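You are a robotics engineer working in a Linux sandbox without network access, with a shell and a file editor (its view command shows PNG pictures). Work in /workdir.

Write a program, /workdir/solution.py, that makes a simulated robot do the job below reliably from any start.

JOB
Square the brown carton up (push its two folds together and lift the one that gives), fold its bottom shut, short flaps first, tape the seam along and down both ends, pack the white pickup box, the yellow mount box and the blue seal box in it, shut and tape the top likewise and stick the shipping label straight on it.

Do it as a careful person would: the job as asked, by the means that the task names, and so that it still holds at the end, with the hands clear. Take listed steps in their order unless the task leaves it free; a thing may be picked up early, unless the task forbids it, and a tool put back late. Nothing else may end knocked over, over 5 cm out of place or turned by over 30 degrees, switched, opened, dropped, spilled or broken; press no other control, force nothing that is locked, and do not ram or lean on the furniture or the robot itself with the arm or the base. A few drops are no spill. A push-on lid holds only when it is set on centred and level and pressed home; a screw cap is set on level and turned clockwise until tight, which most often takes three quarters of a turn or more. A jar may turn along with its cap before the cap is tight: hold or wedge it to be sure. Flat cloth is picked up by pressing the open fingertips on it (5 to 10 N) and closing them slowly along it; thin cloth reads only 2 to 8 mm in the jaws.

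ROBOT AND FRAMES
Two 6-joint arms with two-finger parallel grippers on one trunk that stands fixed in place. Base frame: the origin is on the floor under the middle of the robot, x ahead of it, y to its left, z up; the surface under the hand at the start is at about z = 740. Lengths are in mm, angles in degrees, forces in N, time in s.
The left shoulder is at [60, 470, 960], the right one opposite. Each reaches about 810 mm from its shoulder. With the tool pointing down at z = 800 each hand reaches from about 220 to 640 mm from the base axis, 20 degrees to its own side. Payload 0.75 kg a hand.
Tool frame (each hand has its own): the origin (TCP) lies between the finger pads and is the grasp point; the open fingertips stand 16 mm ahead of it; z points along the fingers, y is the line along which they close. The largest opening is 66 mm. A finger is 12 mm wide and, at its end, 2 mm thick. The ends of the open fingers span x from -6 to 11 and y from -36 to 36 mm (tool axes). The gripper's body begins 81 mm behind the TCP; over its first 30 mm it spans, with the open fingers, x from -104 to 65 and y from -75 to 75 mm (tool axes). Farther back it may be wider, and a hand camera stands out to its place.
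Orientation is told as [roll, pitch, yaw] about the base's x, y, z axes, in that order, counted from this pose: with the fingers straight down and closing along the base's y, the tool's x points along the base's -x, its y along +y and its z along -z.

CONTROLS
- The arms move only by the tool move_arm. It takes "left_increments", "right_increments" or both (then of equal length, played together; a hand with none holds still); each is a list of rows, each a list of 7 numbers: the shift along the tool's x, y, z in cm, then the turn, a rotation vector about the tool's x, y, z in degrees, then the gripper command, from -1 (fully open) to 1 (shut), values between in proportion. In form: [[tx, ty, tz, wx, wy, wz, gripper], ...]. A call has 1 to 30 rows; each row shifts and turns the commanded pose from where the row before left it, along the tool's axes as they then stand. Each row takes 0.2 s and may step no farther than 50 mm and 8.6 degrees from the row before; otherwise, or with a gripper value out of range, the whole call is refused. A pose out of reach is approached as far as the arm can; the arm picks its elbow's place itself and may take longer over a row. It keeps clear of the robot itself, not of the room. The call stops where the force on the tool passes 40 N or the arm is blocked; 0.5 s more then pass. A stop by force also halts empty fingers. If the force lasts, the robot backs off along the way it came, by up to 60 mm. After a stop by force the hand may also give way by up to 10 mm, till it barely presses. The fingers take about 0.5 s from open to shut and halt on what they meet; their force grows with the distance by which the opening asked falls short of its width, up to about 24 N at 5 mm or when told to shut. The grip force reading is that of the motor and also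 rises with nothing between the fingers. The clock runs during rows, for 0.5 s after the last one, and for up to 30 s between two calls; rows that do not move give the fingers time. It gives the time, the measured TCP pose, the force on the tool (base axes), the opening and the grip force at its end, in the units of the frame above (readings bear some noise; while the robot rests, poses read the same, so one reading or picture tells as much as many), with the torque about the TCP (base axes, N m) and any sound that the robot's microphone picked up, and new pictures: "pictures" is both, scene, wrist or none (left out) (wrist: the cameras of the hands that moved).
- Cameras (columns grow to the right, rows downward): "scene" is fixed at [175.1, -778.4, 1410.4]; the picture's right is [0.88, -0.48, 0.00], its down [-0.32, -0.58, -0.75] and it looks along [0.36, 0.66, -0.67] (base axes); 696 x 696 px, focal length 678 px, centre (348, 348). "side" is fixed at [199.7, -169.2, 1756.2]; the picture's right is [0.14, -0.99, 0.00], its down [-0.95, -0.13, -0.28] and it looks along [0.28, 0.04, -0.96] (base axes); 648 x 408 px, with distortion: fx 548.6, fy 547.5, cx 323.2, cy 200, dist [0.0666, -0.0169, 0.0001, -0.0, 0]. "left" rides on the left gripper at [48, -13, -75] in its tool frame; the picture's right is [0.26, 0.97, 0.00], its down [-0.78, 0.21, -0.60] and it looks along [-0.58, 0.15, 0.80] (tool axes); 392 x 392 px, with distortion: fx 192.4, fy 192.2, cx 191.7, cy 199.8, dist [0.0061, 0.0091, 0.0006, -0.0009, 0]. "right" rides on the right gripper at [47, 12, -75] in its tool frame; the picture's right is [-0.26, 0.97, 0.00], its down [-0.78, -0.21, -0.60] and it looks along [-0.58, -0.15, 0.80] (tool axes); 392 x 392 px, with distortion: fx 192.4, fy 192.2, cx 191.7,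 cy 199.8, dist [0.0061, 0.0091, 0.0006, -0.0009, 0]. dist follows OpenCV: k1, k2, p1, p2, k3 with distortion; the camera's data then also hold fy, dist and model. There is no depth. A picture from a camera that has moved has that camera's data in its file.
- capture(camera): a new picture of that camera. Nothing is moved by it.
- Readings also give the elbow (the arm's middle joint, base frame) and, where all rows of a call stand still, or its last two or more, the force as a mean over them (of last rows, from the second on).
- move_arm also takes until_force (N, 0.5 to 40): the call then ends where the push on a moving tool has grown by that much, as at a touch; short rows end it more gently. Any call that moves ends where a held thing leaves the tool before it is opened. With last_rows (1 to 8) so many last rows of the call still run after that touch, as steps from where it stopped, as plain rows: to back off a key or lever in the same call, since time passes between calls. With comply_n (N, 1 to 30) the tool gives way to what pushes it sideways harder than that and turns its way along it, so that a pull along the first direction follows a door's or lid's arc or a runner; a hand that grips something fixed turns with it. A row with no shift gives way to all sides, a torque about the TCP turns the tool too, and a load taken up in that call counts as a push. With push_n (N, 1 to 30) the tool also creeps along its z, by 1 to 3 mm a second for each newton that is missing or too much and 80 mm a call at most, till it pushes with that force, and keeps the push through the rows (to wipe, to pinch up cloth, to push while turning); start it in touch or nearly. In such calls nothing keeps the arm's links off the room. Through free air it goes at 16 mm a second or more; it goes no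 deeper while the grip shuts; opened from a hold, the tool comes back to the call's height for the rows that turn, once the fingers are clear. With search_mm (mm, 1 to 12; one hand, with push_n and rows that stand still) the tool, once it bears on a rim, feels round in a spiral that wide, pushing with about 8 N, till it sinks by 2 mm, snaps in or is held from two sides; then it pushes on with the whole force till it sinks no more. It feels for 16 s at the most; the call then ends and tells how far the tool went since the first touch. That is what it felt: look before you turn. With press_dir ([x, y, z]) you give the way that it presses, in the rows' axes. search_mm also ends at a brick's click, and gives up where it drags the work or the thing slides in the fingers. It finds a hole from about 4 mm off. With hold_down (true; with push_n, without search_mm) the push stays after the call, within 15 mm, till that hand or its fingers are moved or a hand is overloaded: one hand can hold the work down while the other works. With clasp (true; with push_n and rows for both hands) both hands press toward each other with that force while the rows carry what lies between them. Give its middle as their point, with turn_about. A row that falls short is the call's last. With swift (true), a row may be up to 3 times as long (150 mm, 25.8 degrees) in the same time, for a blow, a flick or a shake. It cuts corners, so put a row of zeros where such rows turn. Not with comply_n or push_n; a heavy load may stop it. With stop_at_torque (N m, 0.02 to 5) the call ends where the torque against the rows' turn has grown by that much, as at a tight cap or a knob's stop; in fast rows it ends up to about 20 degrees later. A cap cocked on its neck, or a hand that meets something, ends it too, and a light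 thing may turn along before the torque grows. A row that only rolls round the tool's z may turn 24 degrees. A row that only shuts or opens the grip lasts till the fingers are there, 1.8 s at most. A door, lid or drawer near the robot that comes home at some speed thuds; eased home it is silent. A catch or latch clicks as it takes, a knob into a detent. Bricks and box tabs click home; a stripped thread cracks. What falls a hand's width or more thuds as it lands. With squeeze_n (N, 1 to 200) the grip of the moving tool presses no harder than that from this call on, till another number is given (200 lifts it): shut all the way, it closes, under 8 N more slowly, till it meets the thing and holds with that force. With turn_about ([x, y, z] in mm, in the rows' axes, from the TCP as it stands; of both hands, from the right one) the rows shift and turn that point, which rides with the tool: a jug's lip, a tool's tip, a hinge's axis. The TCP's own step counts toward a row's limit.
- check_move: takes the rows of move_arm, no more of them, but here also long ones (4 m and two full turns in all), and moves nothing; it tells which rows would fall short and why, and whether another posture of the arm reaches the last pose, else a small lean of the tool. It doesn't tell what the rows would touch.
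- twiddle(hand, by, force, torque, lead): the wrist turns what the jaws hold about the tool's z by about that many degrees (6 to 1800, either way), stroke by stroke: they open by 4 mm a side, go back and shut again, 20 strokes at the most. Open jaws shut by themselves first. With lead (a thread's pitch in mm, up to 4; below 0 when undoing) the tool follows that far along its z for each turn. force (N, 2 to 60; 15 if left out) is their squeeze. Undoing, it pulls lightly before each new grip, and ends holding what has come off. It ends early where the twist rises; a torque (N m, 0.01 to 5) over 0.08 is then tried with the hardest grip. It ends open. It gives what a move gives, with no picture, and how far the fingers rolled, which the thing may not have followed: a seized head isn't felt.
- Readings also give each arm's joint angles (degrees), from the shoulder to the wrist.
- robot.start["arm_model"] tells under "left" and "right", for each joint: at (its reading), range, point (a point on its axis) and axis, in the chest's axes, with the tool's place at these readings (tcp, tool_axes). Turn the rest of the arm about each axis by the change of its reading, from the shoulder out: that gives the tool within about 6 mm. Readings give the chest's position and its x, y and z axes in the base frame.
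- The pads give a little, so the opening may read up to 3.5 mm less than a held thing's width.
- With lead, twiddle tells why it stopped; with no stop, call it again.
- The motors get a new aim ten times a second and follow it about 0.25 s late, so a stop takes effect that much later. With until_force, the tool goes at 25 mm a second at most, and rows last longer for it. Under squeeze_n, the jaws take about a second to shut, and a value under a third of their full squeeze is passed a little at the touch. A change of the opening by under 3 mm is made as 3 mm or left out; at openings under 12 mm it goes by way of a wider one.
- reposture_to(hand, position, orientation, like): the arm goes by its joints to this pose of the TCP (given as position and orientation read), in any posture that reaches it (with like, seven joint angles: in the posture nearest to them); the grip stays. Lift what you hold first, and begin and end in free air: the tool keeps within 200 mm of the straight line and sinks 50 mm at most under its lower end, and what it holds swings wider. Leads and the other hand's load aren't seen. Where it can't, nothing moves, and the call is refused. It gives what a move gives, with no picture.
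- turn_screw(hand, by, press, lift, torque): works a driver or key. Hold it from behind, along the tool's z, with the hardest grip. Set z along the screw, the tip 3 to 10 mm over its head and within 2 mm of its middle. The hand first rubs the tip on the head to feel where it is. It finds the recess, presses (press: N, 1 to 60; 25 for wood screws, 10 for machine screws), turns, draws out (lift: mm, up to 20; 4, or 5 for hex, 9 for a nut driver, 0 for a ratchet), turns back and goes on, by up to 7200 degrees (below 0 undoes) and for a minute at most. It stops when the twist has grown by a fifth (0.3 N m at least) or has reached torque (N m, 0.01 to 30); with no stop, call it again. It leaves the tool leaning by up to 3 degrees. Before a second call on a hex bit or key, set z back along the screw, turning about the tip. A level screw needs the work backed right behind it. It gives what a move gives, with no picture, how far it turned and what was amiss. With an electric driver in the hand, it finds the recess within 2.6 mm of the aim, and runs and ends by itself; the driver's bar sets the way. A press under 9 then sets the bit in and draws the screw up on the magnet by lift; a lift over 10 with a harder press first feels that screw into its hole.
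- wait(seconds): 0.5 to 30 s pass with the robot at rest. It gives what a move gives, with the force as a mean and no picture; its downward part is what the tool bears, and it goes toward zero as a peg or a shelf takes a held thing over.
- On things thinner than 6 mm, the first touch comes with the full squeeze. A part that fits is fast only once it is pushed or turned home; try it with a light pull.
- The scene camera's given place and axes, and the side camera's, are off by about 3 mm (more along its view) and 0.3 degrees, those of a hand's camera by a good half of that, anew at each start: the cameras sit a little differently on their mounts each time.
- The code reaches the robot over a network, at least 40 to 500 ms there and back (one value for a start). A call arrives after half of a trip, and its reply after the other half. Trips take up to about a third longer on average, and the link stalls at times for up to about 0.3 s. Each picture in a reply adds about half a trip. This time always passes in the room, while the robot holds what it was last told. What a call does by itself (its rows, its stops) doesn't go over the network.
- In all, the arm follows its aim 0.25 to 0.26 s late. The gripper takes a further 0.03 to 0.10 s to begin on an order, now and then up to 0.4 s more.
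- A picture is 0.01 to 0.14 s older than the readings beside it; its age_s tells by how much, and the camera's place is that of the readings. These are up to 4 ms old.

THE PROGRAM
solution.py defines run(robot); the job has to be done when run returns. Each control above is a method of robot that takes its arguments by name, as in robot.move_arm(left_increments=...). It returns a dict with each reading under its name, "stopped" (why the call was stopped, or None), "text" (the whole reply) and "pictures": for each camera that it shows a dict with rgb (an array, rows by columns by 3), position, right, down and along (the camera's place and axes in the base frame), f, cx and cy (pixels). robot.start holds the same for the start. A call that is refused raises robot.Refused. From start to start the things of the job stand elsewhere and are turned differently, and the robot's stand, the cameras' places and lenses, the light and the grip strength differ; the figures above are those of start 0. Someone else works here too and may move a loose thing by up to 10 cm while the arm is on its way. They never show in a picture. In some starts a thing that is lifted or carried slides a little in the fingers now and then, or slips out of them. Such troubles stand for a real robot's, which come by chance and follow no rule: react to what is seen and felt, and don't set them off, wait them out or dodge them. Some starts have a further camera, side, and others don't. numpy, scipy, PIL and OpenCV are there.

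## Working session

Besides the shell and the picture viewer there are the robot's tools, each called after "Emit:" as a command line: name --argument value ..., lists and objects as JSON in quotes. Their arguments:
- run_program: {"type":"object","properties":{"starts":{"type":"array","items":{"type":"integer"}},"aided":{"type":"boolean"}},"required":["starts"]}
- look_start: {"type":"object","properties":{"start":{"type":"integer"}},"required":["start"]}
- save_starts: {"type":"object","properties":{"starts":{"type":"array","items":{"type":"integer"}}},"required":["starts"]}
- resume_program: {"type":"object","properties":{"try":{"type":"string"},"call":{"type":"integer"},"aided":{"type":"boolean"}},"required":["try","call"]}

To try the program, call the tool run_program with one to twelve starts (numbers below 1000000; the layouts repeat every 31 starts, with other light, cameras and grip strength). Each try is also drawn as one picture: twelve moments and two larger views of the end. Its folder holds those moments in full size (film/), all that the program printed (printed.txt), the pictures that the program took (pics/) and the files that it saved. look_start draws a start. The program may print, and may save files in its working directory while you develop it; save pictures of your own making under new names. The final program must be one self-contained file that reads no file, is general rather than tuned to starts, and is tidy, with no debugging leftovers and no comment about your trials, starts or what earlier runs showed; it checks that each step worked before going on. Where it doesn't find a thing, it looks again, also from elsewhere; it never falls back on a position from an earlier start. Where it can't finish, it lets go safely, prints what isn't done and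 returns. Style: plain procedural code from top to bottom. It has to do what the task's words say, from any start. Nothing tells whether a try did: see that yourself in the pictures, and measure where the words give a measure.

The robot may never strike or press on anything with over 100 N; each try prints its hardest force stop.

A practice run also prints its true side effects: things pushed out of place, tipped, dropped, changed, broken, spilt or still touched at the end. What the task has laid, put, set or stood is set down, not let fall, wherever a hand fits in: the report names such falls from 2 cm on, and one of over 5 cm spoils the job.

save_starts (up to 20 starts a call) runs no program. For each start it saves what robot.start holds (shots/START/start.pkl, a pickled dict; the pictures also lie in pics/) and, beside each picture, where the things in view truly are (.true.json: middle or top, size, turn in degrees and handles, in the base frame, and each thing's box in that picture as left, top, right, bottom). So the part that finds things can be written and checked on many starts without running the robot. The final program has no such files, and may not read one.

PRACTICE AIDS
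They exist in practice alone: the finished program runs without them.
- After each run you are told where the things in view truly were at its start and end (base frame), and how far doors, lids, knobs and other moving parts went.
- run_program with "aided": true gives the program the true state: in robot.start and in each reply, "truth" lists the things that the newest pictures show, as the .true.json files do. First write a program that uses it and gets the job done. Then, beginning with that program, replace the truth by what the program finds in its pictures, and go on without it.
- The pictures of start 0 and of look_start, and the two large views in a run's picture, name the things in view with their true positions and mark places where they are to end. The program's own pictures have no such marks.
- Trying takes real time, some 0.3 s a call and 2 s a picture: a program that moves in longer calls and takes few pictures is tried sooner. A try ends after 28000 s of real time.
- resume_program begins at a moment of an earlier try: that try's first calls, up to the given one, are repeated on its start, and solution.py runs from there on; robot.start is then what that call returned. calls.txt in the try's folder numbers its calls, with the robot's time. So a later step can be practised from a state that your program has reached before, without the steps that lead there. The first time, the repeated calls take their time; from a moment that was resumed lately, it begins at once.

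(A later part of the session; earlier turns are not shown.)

```bash
cd /workdir/dev/p; cat 7_tape.py 8_pack.py 9_run.py
```

```text
# ---------------------------------------------------------------- taping

END = LONG / 2 + CARD  # from the carton's middle to the outside of an end wall


def gun_at(seam, point, lean):
    """The gun with its roller at this point of the seam's frame, and its handle leading by `lean`."""
    orientation = np.column_stack([-Z, -X, Y]) @ rz(lean)
    return seam @ pose(point - orientation @ ROLLER, orientation)


def run_tape():
    """Rolls the gun up the near end, along the seam and down the far end, and cuts the tape off there.

    A push across the gun twists its handle between the pads, which shows as a wider opening of the fingers.
    So the gun stays nearly upright along the seam, and leans only for the far end.
    """
    seam, arm, lag, sounds, openings = seam_frame(), arms[LEFT], np.zeros(3), [], []
    on_wall, on_top = (0, 1, 1), (1, 1, 0)

    def aim(point, lean, force=(0, 0, 0)):
        tool = gun_at(seam, point + lag, lean) @ inverse(arm.hold)
        return pushing(LEFT, tool, seam[:3, :3] @ force, apply(arm.hold, ROLLER))

    def roll(point, lean=0, force=(0, 0, 0), free=(1, 1, 1), until=None, step=10):
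        """Steers the roller to the point; what it falls short in the free directions is added to the next aims."""
        for _ in range(5):
            sounds.append(move({LEFT: aim(point, lean, force)}, step=step, turn=4))
            openings.append(arm.opening)
            twist = 4.4 * (arm.opening - min(openings)) * np.sign(force[0]) * (free == on_wall)
            reached = apply(inverse(seam) @ tool_now(LEFT) @ arm.hold @ turned(rz(twist), GUN_GRIP), ROLLER)
            miss = (point - reached) * free
            lag[:] = np.clip(lag + 0.7 * np.clip(miss, -15, 15), -25, 25)
            note("roller", point, reached, lag, sounds[-1])
            if until is None or until(*reached):
                break
        else:
            if norm(miss) > 10:
                raise Trouble("the roller does not follow the carton")
        return reached

    def approach():
        """The gun droops between the pads; pushing its roller against the front wall sets it to a known slant."""
        arm.hold, lag[:] = gun_hold(39), 0
        travel(LEFT, aim((-25, 172, -5), 0))
        roll((-25, 165, -45), until=lambda x, y, z: abs(z + 45) < 5)
        roll((-25, 109, -45), until=lambda x, y, z: y < 111, step=6)
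        roll((-30, 125, -40))
        roll((-60, 115, 40))
        roll((-160, 0, 40), 6, step=15)
        roll((-155, 0, -35), 6, step=15)
        roll((-145, 0, -52), 6, until=lambda x, y, z: abs(y) < 3 and abs(z + 52) < 7, step=15)

    carry(GUN, LEFT, approach)
    near, unheard = roll((-END - ROLLER_RADIUS, 0, -52), 6, 4.5 * X, on_wall)[0], {-30, -8}
    for push in (5.5, 7, 8.5):
        for z, more in ((-30, 0), (-8, 0.8)):
            roll((near, 0, z), 6, (push + more) * X, on_wall, lambda x, y, reached: reached > z - 7)
            unheard -= {z} if "rip" in sounds[-1] else set()
        if not unheard or push > 8:
            break
        roll((near, 0, -52), 6, 4 * X, on_wall)
    roll((near, 0, 16), 3, 1.5 * X, on_wall, lambda x, y, z: z > 12 or x > near + 12, step=6)
    for ahead, above in ((22, 18), (32, 26), (42, 30)):
        roll((near + ahead, 0, above), free=on_top, until=lambda x, y, z: x > near + ahead - 5, step=6)
        lag[2] = 0
        past, _, top = [roll((near + ahead + 6, 0, 15.5), 0, X - 12 * Z, on_top) for _ in range(2)][-1]
        if past > near + 20:
            break
    else:
        raise Trouble("the roller does not get over the near edge")
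    withdraw([RIGHT], 50 * Z)
    withdraw([RIGHT], seam[:3, :3] @ (-90, -110, 30))
    for x, lean in ((-30, 6), (30, 12), (84, 16)):
        roll((x, 0, top), lean, 2 * X - 12 * Z, (0.5, 0.5, 0))
    move({RIGHT: fork_at(seam, (-65, -10, 50), 20, 40)})
    go({RIGHT: fork_at(seam, (-65, -10, 20), 20, 40)})
    move({RIGHT: pushing(RIGHT, fork_at(seam, (-65, -10, CARD), 20, 40), -18 * Z)}, step=8)
    roll((92, 0, top), 30, -5 * Z, (0.5, 1, 0))
    roll((96, 0, top), 62, -4 * Z, (0.5, 1, 0))
    far = END + ROLLER_RADIUS
    roll((far - 14, 0, top), 66, X - 5 * Z, on_top, lambda x, y, z: x > far - 20)
    for out in (3, 8, 12, 16):
        if roll((far + out, 0, max(-12, 12 - 3 * out)), 70, -Z, (1, 1, 0), step=6)[2] < -3:
            break
    lag[0] = 0
    far = roll((far, 0, -12), 70, -5 * X, on_wall, step=6)[0]
    roll((far, 0, -30), 70, -6 * X, on_wall)
    roll((far, 0, -52), 70, -7 * X, on_wall, lambda x, y, z: z < -48)
    roll((far + 12, 0, -52), 60, -X, on_wall)
    roll((far + 40, 0, -45), 40, free=on_wall)
    roll((far + 60, 0, top + 30), 35, step=20)
    withdraw([RIGHT], 70 * Z)
    arm.hold = gun_hold()


def tape_is_whole():
    """Looks at the seam from both ends and from above; on both sides of it, tape differs in colour from the card."""
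    turn_to(ACROSS)
    seam = seam_frame()
    path = [((x, 0, CARD), Z) for x in range(-100, 101, 10)]
    path += [((end * END, 0, -z), end * X) for end in (-1, 1) for z in (12, 20, 28, 36)]
    points, normals = (np.array(part, float) for part in zip(*path))
    contrast = np.full((2, len(points)), np.nan)
    for side in SIDES:
        end = -SIGN[side]
        for x, tilt in ((END, 50), (END / 3, 15)):
            view = look_at(side, apply(seam, end * x * X), tilt, bearing(-end * seam[:3, 0]), 170, 0)
            camera = camera_of(view)
            spots = points + np.multiply.outer([(-9, 9), (-44, 44)], Y)[:, :, None]
            pixels, sight = project(view, camera, apply(seam, spots))[0], apply(inverse(seam), camera[:3, 3]) - points
            seen = (sight * normals).sum(1) > 0.25 * np.linalg.norm(sight, axis=1)
            tape, card = np.stack([sample(colour, pixels) for colour in (view.red, view.green, view.blue)], -1)
            seen = seen & ~sample(view.hidden, pixels, 0, 1).any(0)
            contrast = np.fmax(contrast, np.where(seen, np.linalg.norm(tape - card, axis=2), np.nan))
        rest(side)
    note("tape", " ".join(f"{100 * value:.0f}" for value in np.fmin(*contrast)))
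    return (contrast < 0.1).any(0).sum() < 2


def shut_and_tape():
    for _ in range(3):
        if not is_shut(OPEN_END):
            if things[CARTON].flaps.get(BACK, 0) < 26:
                fold_short_flaps()
                start_back_flap()
            shut_long_flaps()
        elif tape_is_whole():
            return
        else:
            hold_shut_carton()
        run_tape()
        bend(dict.fromkeys(SHORT_FLAPS, 90.0))
        stand = arms[LEFT].origin
        carry(GUN, LEFT, lambda: put(LEFT, stand))
        measure_carton(in_doubt=True)
    if not is_shut(OPEN_END):
        raise Trouble("no tape holds the flaps")
    if not tape_is_whole():
        say("The tape seems to have a gap.")


# ---------------------------------------------------------------- turning the carton over and packing it

# Each box's place in the seam's frame.
SLOTS = {"white box": (-44, 29), "yellow box": (-50, -29), "blue box": (55, 0)}


def tip_over():
    """Rolls the carton between both hands onto its side, with its open flaps towards the robot."""
    carton = things[CARTON]
    turn_to(ACROSS)
    start = carton.frame @ pose(orientation=rx(90) @ rz(180))
    lifted = pose((world.spot[0] + 10, start[1, 3], TABLE + 185), rz(90))
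    end = pose((world.spot[0] + 45, start[1, 3], TABLE + SHORT / 2 + CARD), rz(90) @ rx(90))

    def hands(frame, out=0, push=0):
        """Open fingertips on both end walls."""
        frame = frame @ pose((0, 35, -8), rx(18))
        stage = {side: frame @ aimed(-way * (LONG / 2 + CARD + out) * X, way * X, way * Y) for side, way in SIGN.items()}
        return {side: pushing(side, stage[side], way * push * frame[:3, 0]) for side, way in SIGN.items()}

    lying = {"upright": False, "skew": 180 - carton.skew, "flaps": {(wall, FAR_END): 90.0 for wall in HINGE}}
    foresee({**lying, "place": np.array([*end[:2, 3], ACROSS])})
    jaws(SIDES, 46)
    bring(raised(hands(start, 35), 90))
    go(hands(start, 30), hands(start, 10), step=15)
    move(hands(start), hands(start, push=11), step=4.5)
    move(hands(lifted, push=11), step=10)
    move(*(hands(lifted @ pose(orientation=rx(angle)), push=11) for angle in range(6, 91, 6)), step=15, turn=8)
    move(hands(shifted(end, 25 * Z), push=11), step=15)
    move(hands(end, push=11), step=6)
    move(hands(end), hands(end, 25), step=6)
    move(raised(hands(end, 40), 110))
    vars(carton).update(lying)
    set_carton((*end[:2, 3], ACROSS))
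    measure_carton()
    if carton.upright:
        raise Trouble("the carton did not go over")


def spread_long_flaps():
    """Bends the long flaps outwards, to make room for the hand."""
    seam = seam_frame()

    def inside(angle, off=0, push=0):
        stage = {}
        for side in SIDES:
            way = SIGN[side]
            point, inward = on_long_flap(way, 0, -angle, 58, -7.5 - off)
            tool = seam @ aimed(point, (way * sin(37), way * 0.1, -cos(37)), -way * Y)
            stage[side] = pushing(side, tool, -push * seam[:3, :3] @ inward)
        return stage

    foresee_flaps({FRONT: -16.0, BACK: -16.0})
    jaws(SIDES, 0)
    bring(raised(inside(0, 18), 60))
    go(inside(0, 18), step=15)
    move(inside(0), *(inside(angle, push=min(7, angle / 2)) for angle in range(8, 41, 8)), step=7)
    move(inside(20), inside(0, 12), step=10)
    move(raised(inside(0, 12), 70))
    bend({FRONT: -16.0, BACK: -16.0})
    measure_carton()


def pack(name):
    """Stands a box in its slot; the hand leans towards the carton's middle."""
    thing, (x, y) = things[name], SLOTS[name]
    side = side_of(thing.frame[:2, 3])
    rest(OTHER[side])
    pick(name, side)
    arm, seam = arms[side], seam_frame()
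    orientation = axes((np.sign(x) * sin(8) * (name != "white box"), np.sign(y) * sin(15), -1), -np.sign(x) * Y)
    box = pose(orientation=orientation) @ arm.hold
    low, high = corners(placed(box, thing.solids))[0].min(0), corners(placed(box, thing.solids))[0].max(0)
    floor = -2 * HINGE["front"] + CARD
    tool = seam @ pose((x - (low[0] + high[0]) / 2, y - (low[1] + high[1]) / 2, floor - low[2]), orientation)
    travel(side, over(side, tool, 200))
    go({side: over(side, tool, 95)}, step=20)
    go({side: shifted(tool, 35 * Z)}, step=10)
    move({side: shifted(tool, 5 * Z)}, step=8)
    note("packed", apply(inverse(tool), tool_now(side)[:3, 3]))
    if not near({side: tool}, 45):
        raise Trouble(f"the {name} does not go into the carton")
    let_go(side, arm.opening + 10)
    move({side: shifted(tool, 30 * Z)}, step=8)
    move({side: over(side, tool, 95)}, {side: over(side, tool, 200)}, step=20)
    snapshot(side)


def pack_boxes():
    for name in SLOTS:
        if name not in world.packed:
            if not (np.abs(apply(inverse(seam_frame()), things[name].frame[:3, 3])[:2]) < (LONG / 2, SHORT / 2)).all():
                turn_to(ACROSS)
                if max(things[CARTON].flaps.get(flap, 0) for flap in (FRONT, BACK)) > -4 and not world.packed:
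                    spread_long_flaps()
                pack(name)
            things[name].frame = None
            world.packed.append(name)
    measure_carton()


# ---------------------------------------------------------------- the label

def carton_top():
    return seam_frame() @ pose(CARD * Z)


def label_pinch(frame, x, z, tilt, aside):
    """The right hand's pads at x and z of a label's frame, pointing along it, but tilted down and turned aside."""
    return {RIGHT: frame @ aimed(np.array([x, 0, z]), (cos(tilt), 0, -sin(tilt)), Z, PAD) @ turned(ry(aside), PAD)}


def dab(x, z, press=0):
    return {LEFT: pushing(LEFT, carton_top() @ leaning(np.array([x, 0, z]), 20, 225, -45), -press * Z)}


def peel_label():
    """Takes the label by the end that stands out of its feeder, and pulls it off."""
    turn_to(ACROSS)
    rest(LEFT)
    inspect(FEEDER, RIGHT)
    feeder = things[FEEDER].frame @ pose(75 * Z)

    def merit(tilt, aside):
        stages = [label_pinch(feeder, -72, z, tilt, aside) for z in (12, 90)]
        stages += [label_pinch(carton_top(), -49, z, 35, aside) for z in (25, 90)]
        return min(room_for(stages), 14) - tilt / 10 - abs(aside) / 10

    def holding(x, z):
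        return label_pinch(feeder, x, z, tilt, world.aside)

    jaws([RIGHT], 33)
    tilt, world.aside = max(product(range(30, 52, 4), range(-60, 61, 15)), key=lambda way: merit(*way))
    note("label way", tilt, world.aside, merit(tilt, world.aside))
    travel(RIGHT, holding(-78, 30)[RIGHT])
    go(holding(-72, 12), step=10)
    go(holding(-49, 0), step=8)
    jaws([RIGHT], 0)
    move(holding(-55, 12), holding(-72, 35), holding(-72, 90), step=6)
    note("peeled")
    left_behind = locate(FEEDER, [snapshot(RIGHT)], (feeder[:2, 3] - 150, feeder[:2, 3] + 150))
    if left_behind is not None and apart(left_behind, things[FEEDER].frame, 12, 8) < 1:
        raise Trouble("the label stays on its feeder")
    arms[RIGHT].load = wire([cuboid((-35, -60, 16), (42, 0, 110), turned(ry(-world.aside), PAD))], 20)
    world.label = "in the hand"


def lay_label():
    """Lowers the label's free end on the carton, where the left hand holds it while the right one lets go."""
    def holding(x, z):
        return label_pinch(carton_top(), x, z, 35, world.aside)

    travel(RIGHT, holding(-60, 125)[RIGHT])
    arms[RIGHT].load = None
    go(holding(-19, 90), step=15)
    for x, z in ((-19, 70), (-30, 52), (-42, 30), (-49, 8)):
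        go(holding(x, z), step=6)
    jaws([LEFT], 43)
    travel(LEFT, dab(40, 50)[LEFT])
    go(dab(40, 12))
    move(dab(40, 0, 6), step=5)
    world.label = "laid"
    jaws([RIGHT], 8)
    move(holding(-62, 10), holding(-85, 18), step=5)
    move(holding(-170, 100), step=20)
    note("laid")
    move(dab(40, 25))


def label_on_top():
    """The label's x, y and yaw on the carton's top, or None."""
    top = carton_top()
    view = look_at(LEFT, top[:3, 3], 5, bearing(top[:3, 3] - SHOULDER[LEFT]), 150)
    evidence, points = from_above([view], white, top[2, 3], (top[:2, 3] - 130, top[:2, 3] + 130), 2)
    place, merit = best_place(evidence, points, LOOKS[FEEDER][2], 80, range(-90, 90))
    place = place_of(inverse(top) @ on_table(*place))
    note("label", place, merit)
    return place if merit > 0.4 else None


def stick_label():
    if world.label == "on its feeder":
        peel_label()
    if world.label == "in the hand":
        lay_label()
    else:
        jaws([LEFT], 43)
        travel(LEFT, dab(0, 50)[LEFT])
    for x in (0, -25, -48):
        go(dab(x, 15))
        move(dab(x, 0, 6), step=5)
        move(dab(x, 20))
    move(dab(60, 100))
    rest(RIGHT)
    jaws([LEFT], OPEN)
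    place = label_on_top()
    if place is None:
        world.label = "on its feeder"
        raise Trouble("the label is not on the carton")
    if abs(wrap(place[2], 180)) > 8:
        say("The label is not straight.")


# ---------------------------------------------------------------- the job

def work_zones():
    """The room that the carton and the hands need while it stands."""
    return placed(on_table(*world.spot, 0), [*disc((0, 0), 160, 0, 300, 4), cuboid((-90, -260, 30), (110, 260, 300))])


def squaring_zones(start, place):
    """The room that the flat carton needs on its way, and the hands at its folds."""
    flat = [cuboid((-195, -136, 0), (195, 136, 300))]
    return ([zone for step in np.linspace(start, place, 6) for zone in placed(on_table(*step), flat)]
            + placed(on_table(*place), [cuboid((-330, -75, 0), (330, 95, 300))]))


def make_room():
    """Chooses where to work, and moves what is in the way there."""
    start = place_of(things[CARTON].frame)
    start[2] = ACROSS + wrap(start[2] - ACROSS)
    edge = 400 - inside_table((400, 0))
    x = max(edge + 85, 388)
    world.spot = np.array([x, SHOULDER[LEFT][1] - np.sqrt(565 ** 2 - (x - SHOULDER[LEFT][0]) ** 2)])
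    movable, choice, least = [GUN, *BOXES], [], max(edge + 100, 405)
    for x, y, world.dodge in product(least + np.array([0, 10, 25]), range(-105, 31, 15), (0, 25)):
        place = np.array([x, y, ACROSS])
        fold, but = left_fold(place, FLAT), [CARTON, "table", *movable]
        if gap(apply(on_table(*place), wire(FLAT_SHAPE, 40)), obstacles(but)) > 8:
            room = room_for([{RIGHT: at_right_fold(fold, LONG + SHORT + 15, 0)}], but)
            zones = squaring_zones(start, place) + work_zones()
            cost = 20 * max(0, 22 - room) + 50 * len(in_the_way(zones)) + norm(place - start) / 4 + abs(x - 415)
            choice.append((cost + 1.5 * max(y + 95, 0) + 2 * world.dodge, place, world.dodge, zones))
    for _, world.flat_place, world.dodge, zones in sorted(choice, key=lambda entry: entry[0]):
        if all(free_place(name, zones) is not None for name in in_the_way(zones)):
            note("plan", round(edge), world.spot, start, world.flat_place, world.dodge)
            return clear(zones)
    raise Trouble("the table has no room for the work")


def turn_over():
    if is_shut(OPEN_END):
        tip_over()
    stand_up()


def put_gun_back():
    gun, home = things[GUN], world.home_of_gun
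    if apart(gun.frame, home, 20, 12) > 1:
        for shift in (0, 60, 120, 180, 240):
            spot = world.spot - (0, shift)
            frame = carton_frame((*spot, ACROSS), True, things[CARTON].solids) if shift else things[CARTON].frame
            if gap(apply(home, wire(gun.solids, 15)), placed(frame, things[CARTON].solids)) > 20:
                break
        if shift:
            turn_to(ACROSS, spot)
        rest(RIGHT)
        carry(GUN, LEFT, lambda: put(LEFT, home))


STEPS = [("find the things", find_things), ("make room", make_room), ("square the carton up", square_up),
         ("stand it bottom up", stand_up), ("shut and tape its bottom", shut_and_tape), ("turn it over", turn_over),
         ("pack the boxes", pack_boxes), ("shut and tape its top", shut_and_tape), ("stick the label on", stick_label),
         ("put the tape gun back", put_gun_back), ("take the hands away", lambda: rest(*SIDES))]


def free_hands():
    """Takes the push off both hands, lets go of card, backs them off and puts back what they hold."""
    if CARTON in things:
        world.doubtful = [solid for state in things[CARTON].others for solid in solids_of(state)]
    for side, arm in arms.items():
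        with suppress(Trouble):
            move({side: tool_now(side)}, step=10)
            if arm.held is None and arm.opening > arm.jaws + 1.5:
                jaws([side], arm.opening + 30)
    for side, arm in arms.items():
        for shift in (40 * (Z if arm.held else -tool_aimed(side)[:3, 2]), 60 * Z, 60 * Z, 60 * Z):
            if clearance(side, [joints_now(side)], obstacles()) < (80 if arm.held else 25):
                with suppress(Trouble):
                    withdraw([side], shift)
    for side in sorted(SIDES, key=lambda side: arms[side].held is not None):
        arm = arms[side]
        if arm.held:
            arm.hold = gun_hold() if arm.held == GUN else arm.hold
            put(side, arm.origin)
        rest(side)


def accomplish(what, step):
    """Does a step; where it goes wrong, frees the hands, sees what has become of the carton and goes on from there."""
    for attempt in range(4):
        try:
            if attempt:
                free_hands()
                if CARTON in things:
                    measure_carton(in_doubt=True)
            step()
            return True
        except Trouble as why:
            say(f"Could not {what}: {why}.")
    return False


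def run(robot):
    wake(robot)
    for number, (what, step) in enumerate(STEPS):
        if not accomplish(what, step):
            with suppress(Trouble):
                free_hands()
            say("Not done: " + ", ".join(what for what, _ in STEPS[number:]) + ".")
            return
    say("The carton is packed, taped and labelled.")
```

```bash
cd /workdir/dev; cat h.py full.py far.py; cat l; ls ../runs/088_start18 | head -30; ls -la ../runs/088_start18/data.pkl ../runs/088_start5/data.pkl
```

```text
# dev harness: taps the robot, logs, keeps views and truth, checkpoints
import os; os.environ['OMP_NUM_THREADS']=os.environ['OPENBLAS_NUM_THREADS']='1'
import sys,os,pickle,time,traceback,copy,glob,numpy as np,cv2
cv2.setNumThreads(1)
sys.path.insert(0,'/workdir/dev')
import prog as P, lay
from scipy.spatial.transform import Rotation as Rot
np.set_printoptions(suppress=True,precision=0,linewidth=250)
D=dict(calls=0,truth={},first={},views=[],log=[],clock=0.,tag='',last={},scene=set())
def fmt(x):
    if isinstance(x,(float,np.floating)): return '%.2f'%x if abs(x)<1.5 else '%.0f'%x
    if isinstance(x,(np.ndarray,tuple,list)): return '['+' '.join('%.0f'%v if not isinstance(v,str) else v for v in np.ravel(x))+']'
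    return str(x)
def log(*a):
    with open('log.txt','a') as f: f.write('%d %.0f '%(D['calls'],D['clock'])+' '.join(map(fmt,a))+'\n')
def _say(t):
    tb=sys.exc_info()[2]; log('SAY',t,str([(x.name,x.lineno) for x in traceback.extract_tb(tb) if x.name!='g'][1:]) if tb else '')
    if tb: scene('trouble')
P.say=_say
class Tap:
    def __init__(s,r): s.r=r; s.start=r.start; s.Refused=r.Refused; s.see(r.start)
    def see(s,r):
        D['clock']=r.get('clock',D['clock'])
        if r.get('truth') and (r.get('pictures') or not D['last']):
            D['last']={t['name']:t for t in r['truth']}; D['truth'].update(D['last'])
            if D['tag'] in('','find_things'):
                for k,t in D['last'].items(): D['first'].setdefault(k,t)
    def __getattr__(s,n):
        def f(**k):
            r=getattr(s.r,n)(**k); D['calls']+=1; s.see(r)
            D['log'].append((D['calls'],n,D['tag'],{a:b for a,b in r.items() if a not in('pictures','text','truth')},{s:a.sent.copy() for s,a in P.arms.items()}))
            if r.get('stopped'): log('STOP',r['stopped'][:100])
            if r.get('heard') and 'rip' not in str(r['heard']): log('heard',str(r['heard'])[:60])
            return r
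        return f
def true_carton(t=None):
    t=t or D['last']; X,Y,Z=np.eye(3); th=next((t['brown carton %s wall'%n]['now'] for n in('left','right') if 'brown carton %s wall'%n in t),87)
    e=np.array([P.cos(th),0,P.sin(th)]); n=np.array([-e[2],0,e[0]]); A=[];B=[]
    for k,m in {'front':-75*e-1.75*Z,'back':75*e+1.75*Z,'left':-110*X+1.75*n,'right':110*X-1.75*n}.items():
        w=t.get('brown carton' if k=='front' else f'brown carton {k} wall')
        if w: A.append(m); B.append(w['centre'])
        for end,s in(('bottom',-1),('top',1)):
            w=t.get(f'brown carton {k} {end} flap')
            if w and 'pivot' in w: A.append(m+s*Y*P.HINGE[k]); B.append(w['pivot'])
    if len(A)<3: return None,th
    A=np.array(A);B=np.array(B,float); R=Rot.align_vectors(B-B.mean(0),A-A.mean(0))[0].as_matrix(); return P.pose(B.mean(0)-R@A.mean(0),R),th
def carton_text():
    K,th=true_carton(); t=D['last']
    return 'true '+(fmt(P.place_of(K))+' z%.0f'%K[2,3] if K is not None else '')+' sk%.0f '%th+' '.join(n[13]+n.split()[3][0].upper()+'%.0f'%v['now'] for n,v in sorted(t.items(),key=lambda x:x[0].split()[::-1]) if 'flap' in n and 'now' in v and abs(v['now'])>1.5)
def scene(tag=''):
    p=P.world.robot.capture(camera='scene')['pictures']['scene']; cv2.imwrite('s%04d_%s.jpg'%(D['calls'],tag.replace(' ','_')),p['rgb'][...,::-1]); log('scene',tag,carton_text())
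def note(*a):
    x=()
    if a[0]==P.CARTON: x=(carton_text(),)
    elif a[0] in lay.NAMES:
        F=lay.frame(D['truth'],a[0])
        if F is not None:
            e=a[1]-P.place_of(F); e[2]=P.wrap(e[2],360 if a[0]==P.GUN else 90 if 'blue' in a[0] else 180); x=('err',e)
    log(*a,*x)
    if a[0] in D['scene']: scene(a[0])
P.note=note
_snap=P.snapshot
def snapshot(side,*a,**k):
    v=_snap(side,*a,**k); w=P.SimpleNamespace(**{k:x for k,x in vars(v).items() if k not in('colour','red','green','blue','hidden')})
    w.truth=D['last']; w.tag=D['tag']; w.call=D['calls']; w.hold=getattr(P.arms[side],'hold',None); w.carton=copy.deepcopy(P.things.get(P.CARTON)); D['views'].append(w); return v
P.snapshot=snapshot
def state(): return dict(arms=P.arms,things=P.things,mounting=P.mounting,world={k:v for k,v in vars(P.world).items() if k!='robot'},calls=D['calls'],truth=D['truth'],first=D['first'])
def wrapf(name):
    f=getattr(P,name)
    def g(*a,**k):
        old,D['tag']=D['tag'],name; log('>>',name,*[x for x in a if isinstance(x,str)]); pickle.dump(state(),open('ck%d.pkl'%D['calls'],'wb'))
        try: return f(*a,**k)
        finally: D['tag']=old
    setattr(P,name,g); P.STEPS[:]=[(s[0],g if s[1] is f else s[1],*s[2:]) for s in P.STEPS]
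for n in 'find_things make_room pick put drag push_folds_together overbend stand_up swing fold_short_flaps start_back_flap shut_long_flaps run_tape tip_over spread_long_flaps pack stick_label put_gun_back free_hands search tape_is_whole hold_shut_carton peel_label lay_label'.split():
    if hasattr(P,n): wrapf(n)
def restore(robot,run,call):
    d=pickle.load(open(glob.glob(f'/workdir/runs/{run}*')[0]+f'/ck{call}.pkl','rb'))
    P.arms.update(d['arms']); P.things.update(d['things']); P.mounting.update(d['mounting']); vars(P.world).update(doubtful=[],label='on its feeder'); vars(P.world).update(d['world']); P.world.robot=robot
    for a in P.arms.values(): vars(a).setdefault('least',-1)
    if P.CARTON in P.things: vars(P.things[P.CARTON]).setdefault('others',[])
    D.update(calls=call,truth=d['truth'],first=d['first'],tag='resumed')
def steps(a,b=None):
    for s in P.STEPS[a:b]:
        if not P.accomplish(*s): log('GAVE UP',s[0]); return
def guard(f):
    def run(robot):
        t=time.time(); r=Tap(robot)
        try: f(r)
        except Exception as e:
            tb=traceback.extract_tb(sys.exc_info()[2]); log('ERROR',str([(x.name,x.lineno) for x in tb[1:] if x.name!='g']),repr(e))
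            try: scene('error')
            except Exception: pass
        log('end, real %.0f s, cpu %.0f'%(time.time()-t,time.process_time())); pickle.dump(dict(state(),views=D['views'],log=D['log']),open('data.pkl','wb'))
    return run
def true_roller():
    """true roller place, lean and roll in the seam's frame (aided, takes a scene picture)"""
    r=P.world.robot.capture(camera='scene'); t={x['name']:x for x in r['truth']}; g=t.get('red tape gun')
    if not g: return ('unseen',)
    K=true_carton(t)[0]; S=P.seam_frame() ; c,h=P.apply(P.inverse(S),[g['centre'],g['handles'][0]])
    G=(P.inverse(S)@P.tool_now('left')@P.arms['left'].hold)[:3,:3]; C,H=np.array([0,0,29.]),np.array([-93,-20,29.])
    zt=P.unit(G[:,2]*(1,1,0))*P.sin(g['tilt'])+P.Z*P.cos(g['tilt'])
    R=Rot.align_vectors([P.unit(h-c),zt],[P.unit(H-C),P.Z],[5,1])[0].as_matrix()
    return 'TRUE',c+R@(P.ROLLER-C),'l%.0f'%P.bearing((-R[2,0],-R[0,0])),'tilt',g['tilt'],'o%.1f'%P.arms['left'].opening,'K',(P.apply(P.inverse(S),K[:3,3])[:2] if K is not None else '')
def watch_roller():
    def n(*a):
        if a[0]=='roller': log('r',a[2],a[4][:9],*true_roller())
        else: note(*a)
    P.note=n
import sys; sys.path.insert(0,'/workdir/dev')
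from h import *
@guard
def run(robot):
    D['scene']={P.CARTON,'held','packed','peeled','laid','tape'}
    P.wake(robot); steps(0); scene('end')
# far.py RUN [x0]: per tape pass, the roller notes from x>=x0 on, with sounds, and the result of the check
import sys,glob,re,pickle
x0=float(sys.argv[2]) if len(sys.argv)>2 else 90; x1=float(sys.argv[3]) if len(sys.argv)>3 else 999
for dd in sorted(glob.glob(f'/workdir/runs/{sys.argv[1]}*')):
    op={c:r.get('left_opening') for c,n,t,r,s in pickle.load(open(dd+'/data.pkl','rb'))['log']}
    out=None
    for l in open(dd+'/log.txt'):
        w=l.split()
        if w[2]=='>>' and w[3]=='run_tape': out=[dd.split('start')[1]+'@'+w[0]]
        if out is None: continue
        if w[2]=='roller':
            v=[list(map(int,x.split())) for x in re.findall(r'\[(.*?)\]',l)]
            if x1>=v[0][0]>=x0 and (v[0][0]<150): out.append('%d,%d%s%s'%(v[1][0],v[1][2],'r'*('rip' in l),'S'*('snap' in l)))
        if w[2]=='tape' and w[3]!='gun': print(*out,'|',''.join('#' if int(x)>=10 else '.' for x in w[3:] if x!='nan')[-8:]); out=None
        elif w[2]=='SAY': print(*out,'| SAY'); out=None
#!/bin/bash
# l RUN[_startN] [grep pattern] [tail]
for d in /workdir/runs/$1*; do echo "== $(basename $d)"; grep -E "${2:-.}" $d/log.txt | cut -c1-${W:-170} | tail -${3:-60}; done
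calls.txt
ck0.pkl
ck105.pkl
ck112.pkl
ck160.pkl
ck168.pkl
ck183.pkl
ck200.pkl
ck232.pkl
ck268.pkl
ck298.pkl
ck326.pkl
ck347.pkl
ck377.pkl
ck403.pkl
ck455.pkl
ck473.pkl
ck517.pkl
ck546.pkl
ck575.pkl
ck598.pkl
ck606.pkl
ck622.pkl
ck630.pkl
ck646.pkl
ck654.pkl
ck670.pkl
ck82.pkl
ck96.pkl
data.pkl
-rw-r--r-- 1 agent agent 38964657 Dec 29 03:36 ../runs/088_start18/data.pkl
-rw-r--r-- 1 agent agent 64268087 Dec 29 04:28 ../runs/088_start5/data.pkl
```

```bash
cd /workdir; W=200 dev/l 088_start18 . 400 | awk '$1>=595 && $1<=632'; W=200 dev/l 088_start22 . 400 | awk '$1>=628 && $1<=668'; ls runs/088_start18/*trouble* runs/088_start22/*trouble*; cat dev/crop.py dev/views.py dev/fr.py
```

```text
597 1236 brown carton [383 9 -93 93 -15 -18] 1.19 true [382 8 -93] z792 sk88 bB90 fB90 lB90 bT-14 fT-18
598 1236 scene brown carton true  sk87 
598 1236 >> pack white box
598 1236 >> pick white box right
602 1243 white box [321 -394 75] 0.85 1.00 70 err [-0 1 0]
605 1252 STOP stopped in row 3 (right hand): the force on the tool passed its limit at 49 N (the readings are from
605 1252 SAY Could not pack the boxes: stopped in row 3 (right hand): the force on the tool passed its limit at 49 N (the readings are from after the stop); the commanded pose is now the measured one.
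606 1252 scene trouble true [382 8 -93] z792 sk88 bB90 fB90 rB90 bT-14 fT-18
606 1252 >> free_hands
621 1285 brown carton [385 9 -94 93 -15 -19] 1.13 true [382 8 -93] z792 sk88 bB90 fB90 rB90 bT-14 fT-18
622 1285 scene brown carton true  sk87 
622 1285 >> pack white box
622 1285 >> pick white box right
626 1291 white box [321 -394 75] 0.84 1.00 72 err [0 1 0]
629 1300 STOP stopped in row 3 (right hand): the force on the tool passed its limit at 52 N (the readings are from
629 1300 SAY Could not pack the boxes: stopped in row 3 (right hand): the force on the tool passed its limit at 52 N (the readings are from after the stop); the commanded pose is now the measured one.
630 1300 scene trouble true [382 8 -93] z792 sk88 bB90 fB90 rB90 bT-14 fT-18
630 1300 >> free_hands
633 1307 white box [454 -501 -20] 0.76 0.74 287 err [3 -1 -1]
636 1312 white box [453 -500 -19] 0.83 0.86 64 err [2 -0 -0]
639 1317 STOP stopped in row 3 (right hand): the force on the tool passed its limit at 47 N (the readings are from
639 1317 SAY Could not pack the boxes: stopped in row 3 (right hand): the force on the tool passed its limit at 47 N (the readings are from after the stop); the commanded pose is now the measured one.
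640 1317 scene trouble true [391 10 -95] z792 sk88 bB90 lB90 bT-14 fT-16
640 1317 >> free_hands
657 1355 brown carton [394 11 -95 91 -17 -17] 1.12 true [391 10 -95] z792 sk88 bB90 fB90 lB90 bT-14 fT-16
658 1355 scene brown carton true  sk87 
658 1355 >> pack white box
658 1355 >> pick white box right
662 1361 white box [454 -500 -19] 0.82 0.86 70 err [3 -0 -0]
666 1366 STOP stopped in row 1 (right hand): the force on the tool passed its limit at 44 N (the readings are from
666 1366 SAY Could not pack the boxes: stopped in row 1 (right hand): the force on the tool passed its limit at 44 N (the readings are from after the stop); the commanded pose is now the measured one.
667 1366 scene trouble true [391 9 -95] z792 sk88 
667 1366 >> free_hands
runs/088_start18/s0606_trouble.jpg
runs/088_start18/s0630_trouble.jpg
runs/088_start18/s0654_trouble.jpg
runs/088_start18/s0678_trouble.jpg
runs/088_start22/s0640_trouble.jpg
runs/088_start22/s0667_trouble.jpg
runs/088_start22/s0693_trouble.jpg
runs/088_start22/s0719_trouble.jpg
# crop.py RUN call call ... : crops of the scene jpgs round the carton -> /tmp/a.png
import sys,glob,os
from PIL import Image
d=glob.glob(f'/workdir/runs/{sys.argv[1]}*')[0]; box=tuple(map(int,os.environ.get('B','250,100,650,500').split(',')))
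ims=[Image.open(glob.glob(f'{d}/s{int(c):04d}*')[0]).crop(box) for c in sys.argv[2:]]; n=min(len(ims),3); s=int(os.environ.get('S',1200//max(n,2)))
w=Image.new('RGB',(s*n,s*((len(ims)+n-1)//n)))
for i,im in enumerate(ims): w.paste(im.resize((s,s),Image.LANCZOS),(s*(i%n),s*(i//n)))
w.save('/tmp/a.png')
import sys,pickle,glob,numpy as np,cv2
sys.path.insert(0,'/workdir/dev'); import prog as P
d=pickle.load(open(glob.glob(f'/workdir/runs/{sys.argv[1]}*')[0]+'/data.pkl','rb'))
V=[v for v in d['views'] if any(abs(v.call-int(c))<=0 for c in sys.argv[2:])] if len(sys.argv)>2 else []
print([(v.call,v.side[0],v.tag[:6]) for v in d['views']])
if V:
    n=min(3,len(V)); s=1500//max(n,2); w=np.zeros((s*((len(V)+n-1)//n),s*n,3),np.uint8)
    for i,v in enumerate(V): w[s*(i//n):s*(i//n+1),s*(i%n):s*(i%n+1)]=cv2.resize(v.rgb[...,::-1],(s,s),interpolation=cv2.INTER_CUBIC)
    cv2.imwrite('/tmp/a.png',w)
# fr.py RUN from to : readings per call (tip position, tip minus aim, force)
import sys; sys.path.insert(0,'/workdir/dev')
import pickle,glob,numpy as np, prog as P
f=lambda v:'['+' '.join('%.0f'%x for x in v)+']'
d=pickle.load(open(glob.glob(f'/workdir/runs/{sys.argv[1]}*')[0]+'/data.pkl','rb')); L=d['log']; P.arms.update(d['arms']); P.mounting.update(d['mounting'])
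sides=[s for s in P.SIDES if len(sys.argv)<5 or s[0]==sys.argv[4]]
for i,(c,n,tag,r,_) in enumerate(L):
    if not int(sys.argv[2])<=c<=int(sys.argv[3]) or 'left_position' not in r: continue
    s='%d %s '%(c,n[:4]); 
    for side in sides:
        a=P.arms[side]; sent=L[min(i+1,len(L)-1)][4][side]; a.read=sent; P.take_readings(r); p=P.apply(P.tool_now(side),P.TIP)
        s+='%s %s e%s F%s o%.1f '%(side[0],f(p-(0,0,740)),f(p-P.apply(P.tool_pose(side,sent+a.offset),P.TIP)),f(r[side+'_force']),r[side+'_opening'])
    print(s,(r['stopped'] or '')[:40])
```

```bash
cd /workdir; python3 dev/fr.py 088_start18 602 606 r; python3 dev/fr.py 088_start22 636 640 r; python3 - <<'E'
from PIL import Image
a=Image.open('/workdir/runs/088_start18/s0606_trouble.jpg'); b=Image.open('/workdir/runs/088_start22/s0640_trouble.jpg')
w=Image.new('RGB',(1392,696)); w.paste(a,(0,0)); w.paste(b,(696,0)); w.save('/tmp/a.png')
E
```

```text
603 move r [319 -403 92] e[0 -0 1] F[2 0 5] o66.0  
604 repo r [319 -403 91] e[0 -0 0] F[2 1 5] o66.0  
605 move r [321 -402 68] e[0 0 0] F[-3 -0 9] o64.7  stopped in row 3 (right hand): the force
637 move r [460 -503 92] e[-2 0 1] F[-9 2 2] o66.0  
638 repo r [460 -503 91] e[-1 0 0] F[-9 1 2] o66.0  
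639 move r [465 -503 72] e[0 0 0] F[-3 0 2] o65.8  stopped in row 3 (right hand): the force
```

View /tmp/a.png

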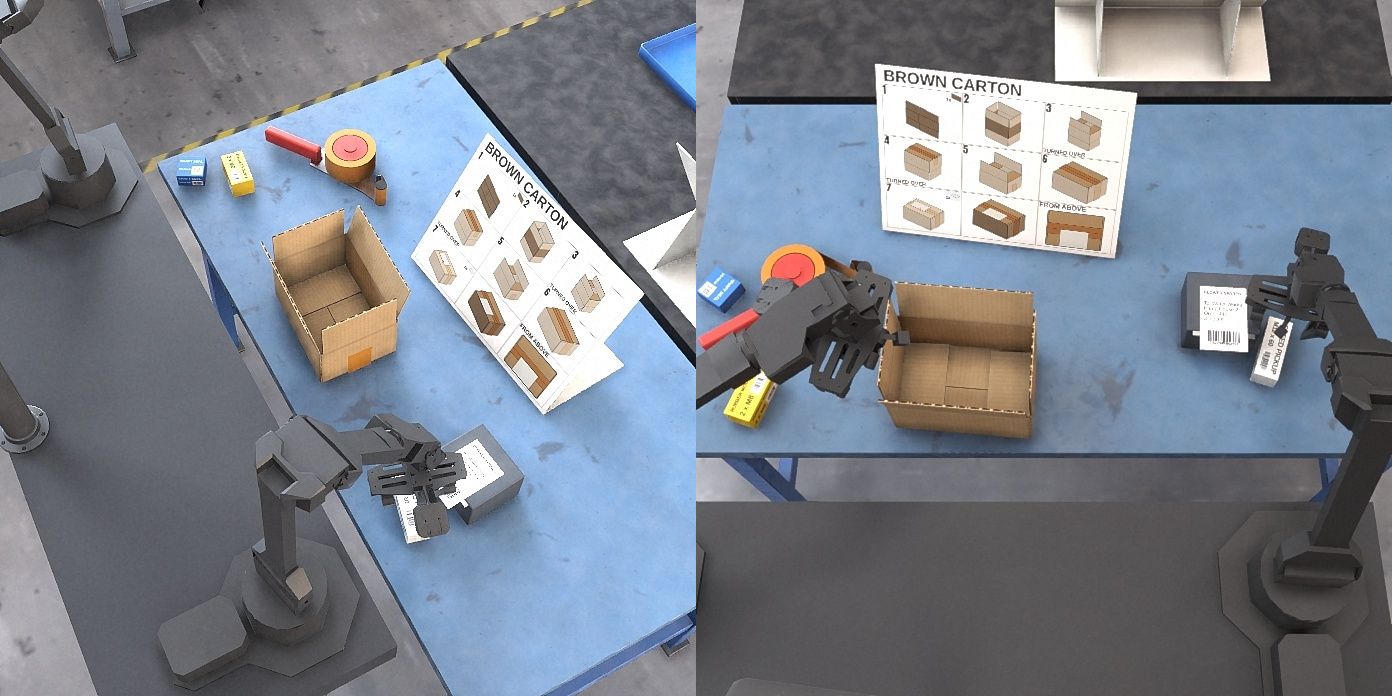

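```bash
cd /workdir; for s in 18 22; do W=150 dev/l 088_start$s 'box|plan|put|pick' 400 | head -24; done; W=170 dev/l 088_start23 'box|plan|put|pick|search' 400 | head -30;  W=170 dev/l 088_start30 'box|plan|put|pick|search' 400 | head -50
```

```text
== 088_start18
82 154 white box [321 -393 75] 0.72 0.86 650 err [0 2 0]
82 154 yellow box [361 363 82] 0.48 0.18 429 err [15 -2 28]
82 154 blue box [360 183 15] 0.60 0.44 369 err [3 2 -1]
82 154 plan 235 [388 10] [365 -100 -76] [415 15 -90] 0
82 154 >> pick tape gun left
96 192 >> put left
105 204 >> pick yellow box left
109 210 yellow box [349 366 54] 0.36 0.48 63 err [3 1 -0]
112 213 yellow box [349 366 54] 0.32 0.35 62 err [3 1 0]
112 213 >> search yellow box
148 285 yellow box [358 363 74] 0.44 0.21 391 err [12 -2 20]
151 290 yellow box [349 366 54] 0.37 0.64 59 err [3 1 -0]
156 304 yellow box [349 366 54] 0.51 0.77 61 err [3 1 -0]
160 311 >> put left
168 323 >> pick blue box left
172 328 blue box [359 181 16] 0.54 0.98 58 err [2 0 0]
178 336 blue box [359 182 16] 0.69 1.00 57 err [2 1 -0]
183 345 >> put left
403 812 >> pick tape gun left
455 912 >> put left
598 1236 >> pack white box
598 1236 >> pick white box right
602 1243 white box [321 -394 75] 0.85 1.00 70 err [-0 1 0]
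== 088_start22
84 168 white box [510 -560 -19] 0.70 0.62 627 err [2 -0 -0]
84 168 yellow box [362 274 -64] 0.45 0.52 381 err [5 -0 -0]
84 168 blue box [375 150 55] 0.60 0.47 365 err [5 -0 -1]
84 168 plan 285 [388 10] [393 -136 -82] [405 -45 -90] 25
84 168 >> pick tape gun left
99 203 >> put left
107 215 >> pick yellow box left
111 221 yellow box [362 273 -64] 0.50 0.79 70 err [5 -1 -0]
115 230 yellow box [361 274 -64] 0.73 0.82 56 err [4 -0 -0]
119 238 >> put left
125 248 >> pick blue box left
129 254 blue box [375 148 55] 0.74 0.72 58 err [5 -2 -1]
134 263 blue box [374 148 55] 0.61 0.75 57 err [4 -2 -1]
139 272 >> put left
384 782 >> pick tape gun left
441 892 >> put left
583 1220 >> pack white box
583 1220 >> pick white box right
587 1226 white box [510 -561 -19] 0.78 0.86 65 err [2 -1 -0]
592 1231 white box [490 -515 -90] 0.18 0.03 35 err [39 -15 -71]
596 1235 white box [472 -507 -19] 0.25 0.44 39 err [21 -7 -0]
599 1238 white box [463 -504 -19] 0.39 0.55 42 err [12 -4 -0]
599 1238 >> search white box
== 088_start23
83 177 white box [744 65 -90] 0.55 0.12 647 err [358 488 -56]
83 177 yellow box [345 406 -12] 0.39 0.25 411 err [-6 -32 -6]
83 177 blue box [351 303 11] 0.43 0.60 406 err [1 0 -1]
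83 177 plan 282 [388 10] [445 -73 -112] [415 -105 -90] 0
83 177 >> pick tape gun left
98 213 >> put left
323 726 >> pick tape gun left
376 836 >> put left
516 1170 >> pack white box
516 1170 >> pick white box left
517 1172 SAY Could not pack the boxes: the left hand finds no place to look from. [('pack_boxes', 1994), ('pack', 1967), ('pick', 1160), ('inspect', 1109), ('look_at', 96
531 1200 >> pack white box
531 1200 >> pick white box left
532 1202 SAY Could not pack the boxes: the left hand finds no place to look from. [('pack_boxes', 1994), ('pack', 1967), ('pick', 1160), ('inspect', 1109), ('look_at', 96
546 1229 >> pack white box
546 1229 >> pick white box left
547 1232 SAY Could not pack the boxes: the left hand finds no place to look from. [('pack_boxes', 1994), ('pack', 1967), ('pick', 1160), ('inspect', 1109), ('look_at', 96
561 1259 >> pack white box
561 1259 >> pick white box left
562 1261 SAY Could not pack the boxes: the left hand finds no place to look from. [('pack_boxes', 1994), ('pack', 1967), ('pick', 1160), ('inspect', 1109), ('look_at', 96
563 1261 GAVE UP pack the boxes
== 088_start30
84 155 white box [342 -550 18] 0.71 0.93 615 err [2 0 0]
84 155 yellow box [354 176 26] 0.58 0.70 327 err [6 -2 0]
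84 155 blue box [332 29 57] 0.66 0.60 261 err [5 -1 1]
84 155 plan 285 [388 10] [463 -201 -90] [415 -90 -90] 0
84 155 >> pick tape gun left
99 188 >> put left
107 199 >> pick yellow box left
111 206 yellow box [353 176 25] 0.71 1.00 54 err [5 -2 -1]
116 211 yellow box [351 175 26] 0.71 0.73 55 err [3 -3 -0]
121 220 >> put left
127 228 >> pick blue box left
131 235 blue box [331 28 56] 0.73 1.00 68 err [4 -2 -0]
136 240 blue box [330 28 56] 0.72 0.89 56 err [3 -2 -0]
142 249 >> put left
386 726 >> pick tape gun left
442 825 >> put left
584 1136 >> pack white box
584 1136 >> pick white box right
588 1142 white box [342 -549 18] 0.88 1.00 72 err [2 1 0]
592 1146 white box [339 -550 18] 0.83 0.98 48 err [-1 -0 0]
609 1175 >> pack yellow box
611 1180 >> pick yellow box left
615 1185 yellow box [354 341 26] 0.72 0.97 73 err [7 -2 -0]
619 1191 yellow box [354 341 25] 0.72 0.80 55 err [7 -2 -1]
637 1221 >> pack blue box
637 1221 >> pick blue box left
641 1227 blue box [556 403 57] 0.73 0.98 47 err [6 -2 -0]
647 1235 blue box [552 401 57] 0.66 0.39 57 err [2 -4 0]
651 1239 blue box [556 405 56] 0.62 0.78 58 err [6 0 -1]
656 1244 blue box [555 402 50] 0.67 0.25 57 err [5 -3 -7]
660 1249 blue box [556 405 56] 0.67 0.81 58 err [6 0 -1]
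666 1255 blue box [557 406 57] 0.63 0.28 57 err [7 1 -0]
670 1259 blue box [556 405 56] 0.68 0.80 59 err [6 0 -1]
675 1264 blue box [557 406 56] 0.67 0.34 56 err [7 1 -1]
676 1266 SAY Could not pack the boxes: the blue box could not be gripped. [('pack_boxes', 1994), ('pack', 1967), ('pick', 1181)]
692 1294 >> pack blue box
692 1294 >> pick blue box left
696 1299 blue box [556 405 57] 0.70 0.79 57 err [6 -0 -0]
702 1305 blue box [552 401 57] 0.65 0.39 57 err [2 -4 0]
706 1309 blue box [556 405 57] 0.64 0.78 58 err [6 -0 -0]
711 1314 blue box [553 401 57] 0.68 0.39 57 err [3 -4 -0]
715 1319 blue box [556 405 56] 0.67 0.79 57 err [6 0 -1]
720 1324 blue box [555 402 50] 0.65 0.21 57 err [5 -3 -7]
724 1328 blue box [556 405 56] 0.67 0.79 57 err [6 -0 -1]
728 1333 blue box [555 402 50] 0.64 0.26 57 err [5 -3 -7]
729 1334 SAY Could not pack the boxes: the blue box could not be gripped. [('pack_boxes', 1994), ('pack', 1967), ('pick', 1181)]
745 1362 >> pack blue box
745 1362 >> pick blue box left
749 1368 blue box [556 405 56] 0.68 0.78 59 err [6 -0 -1]
```

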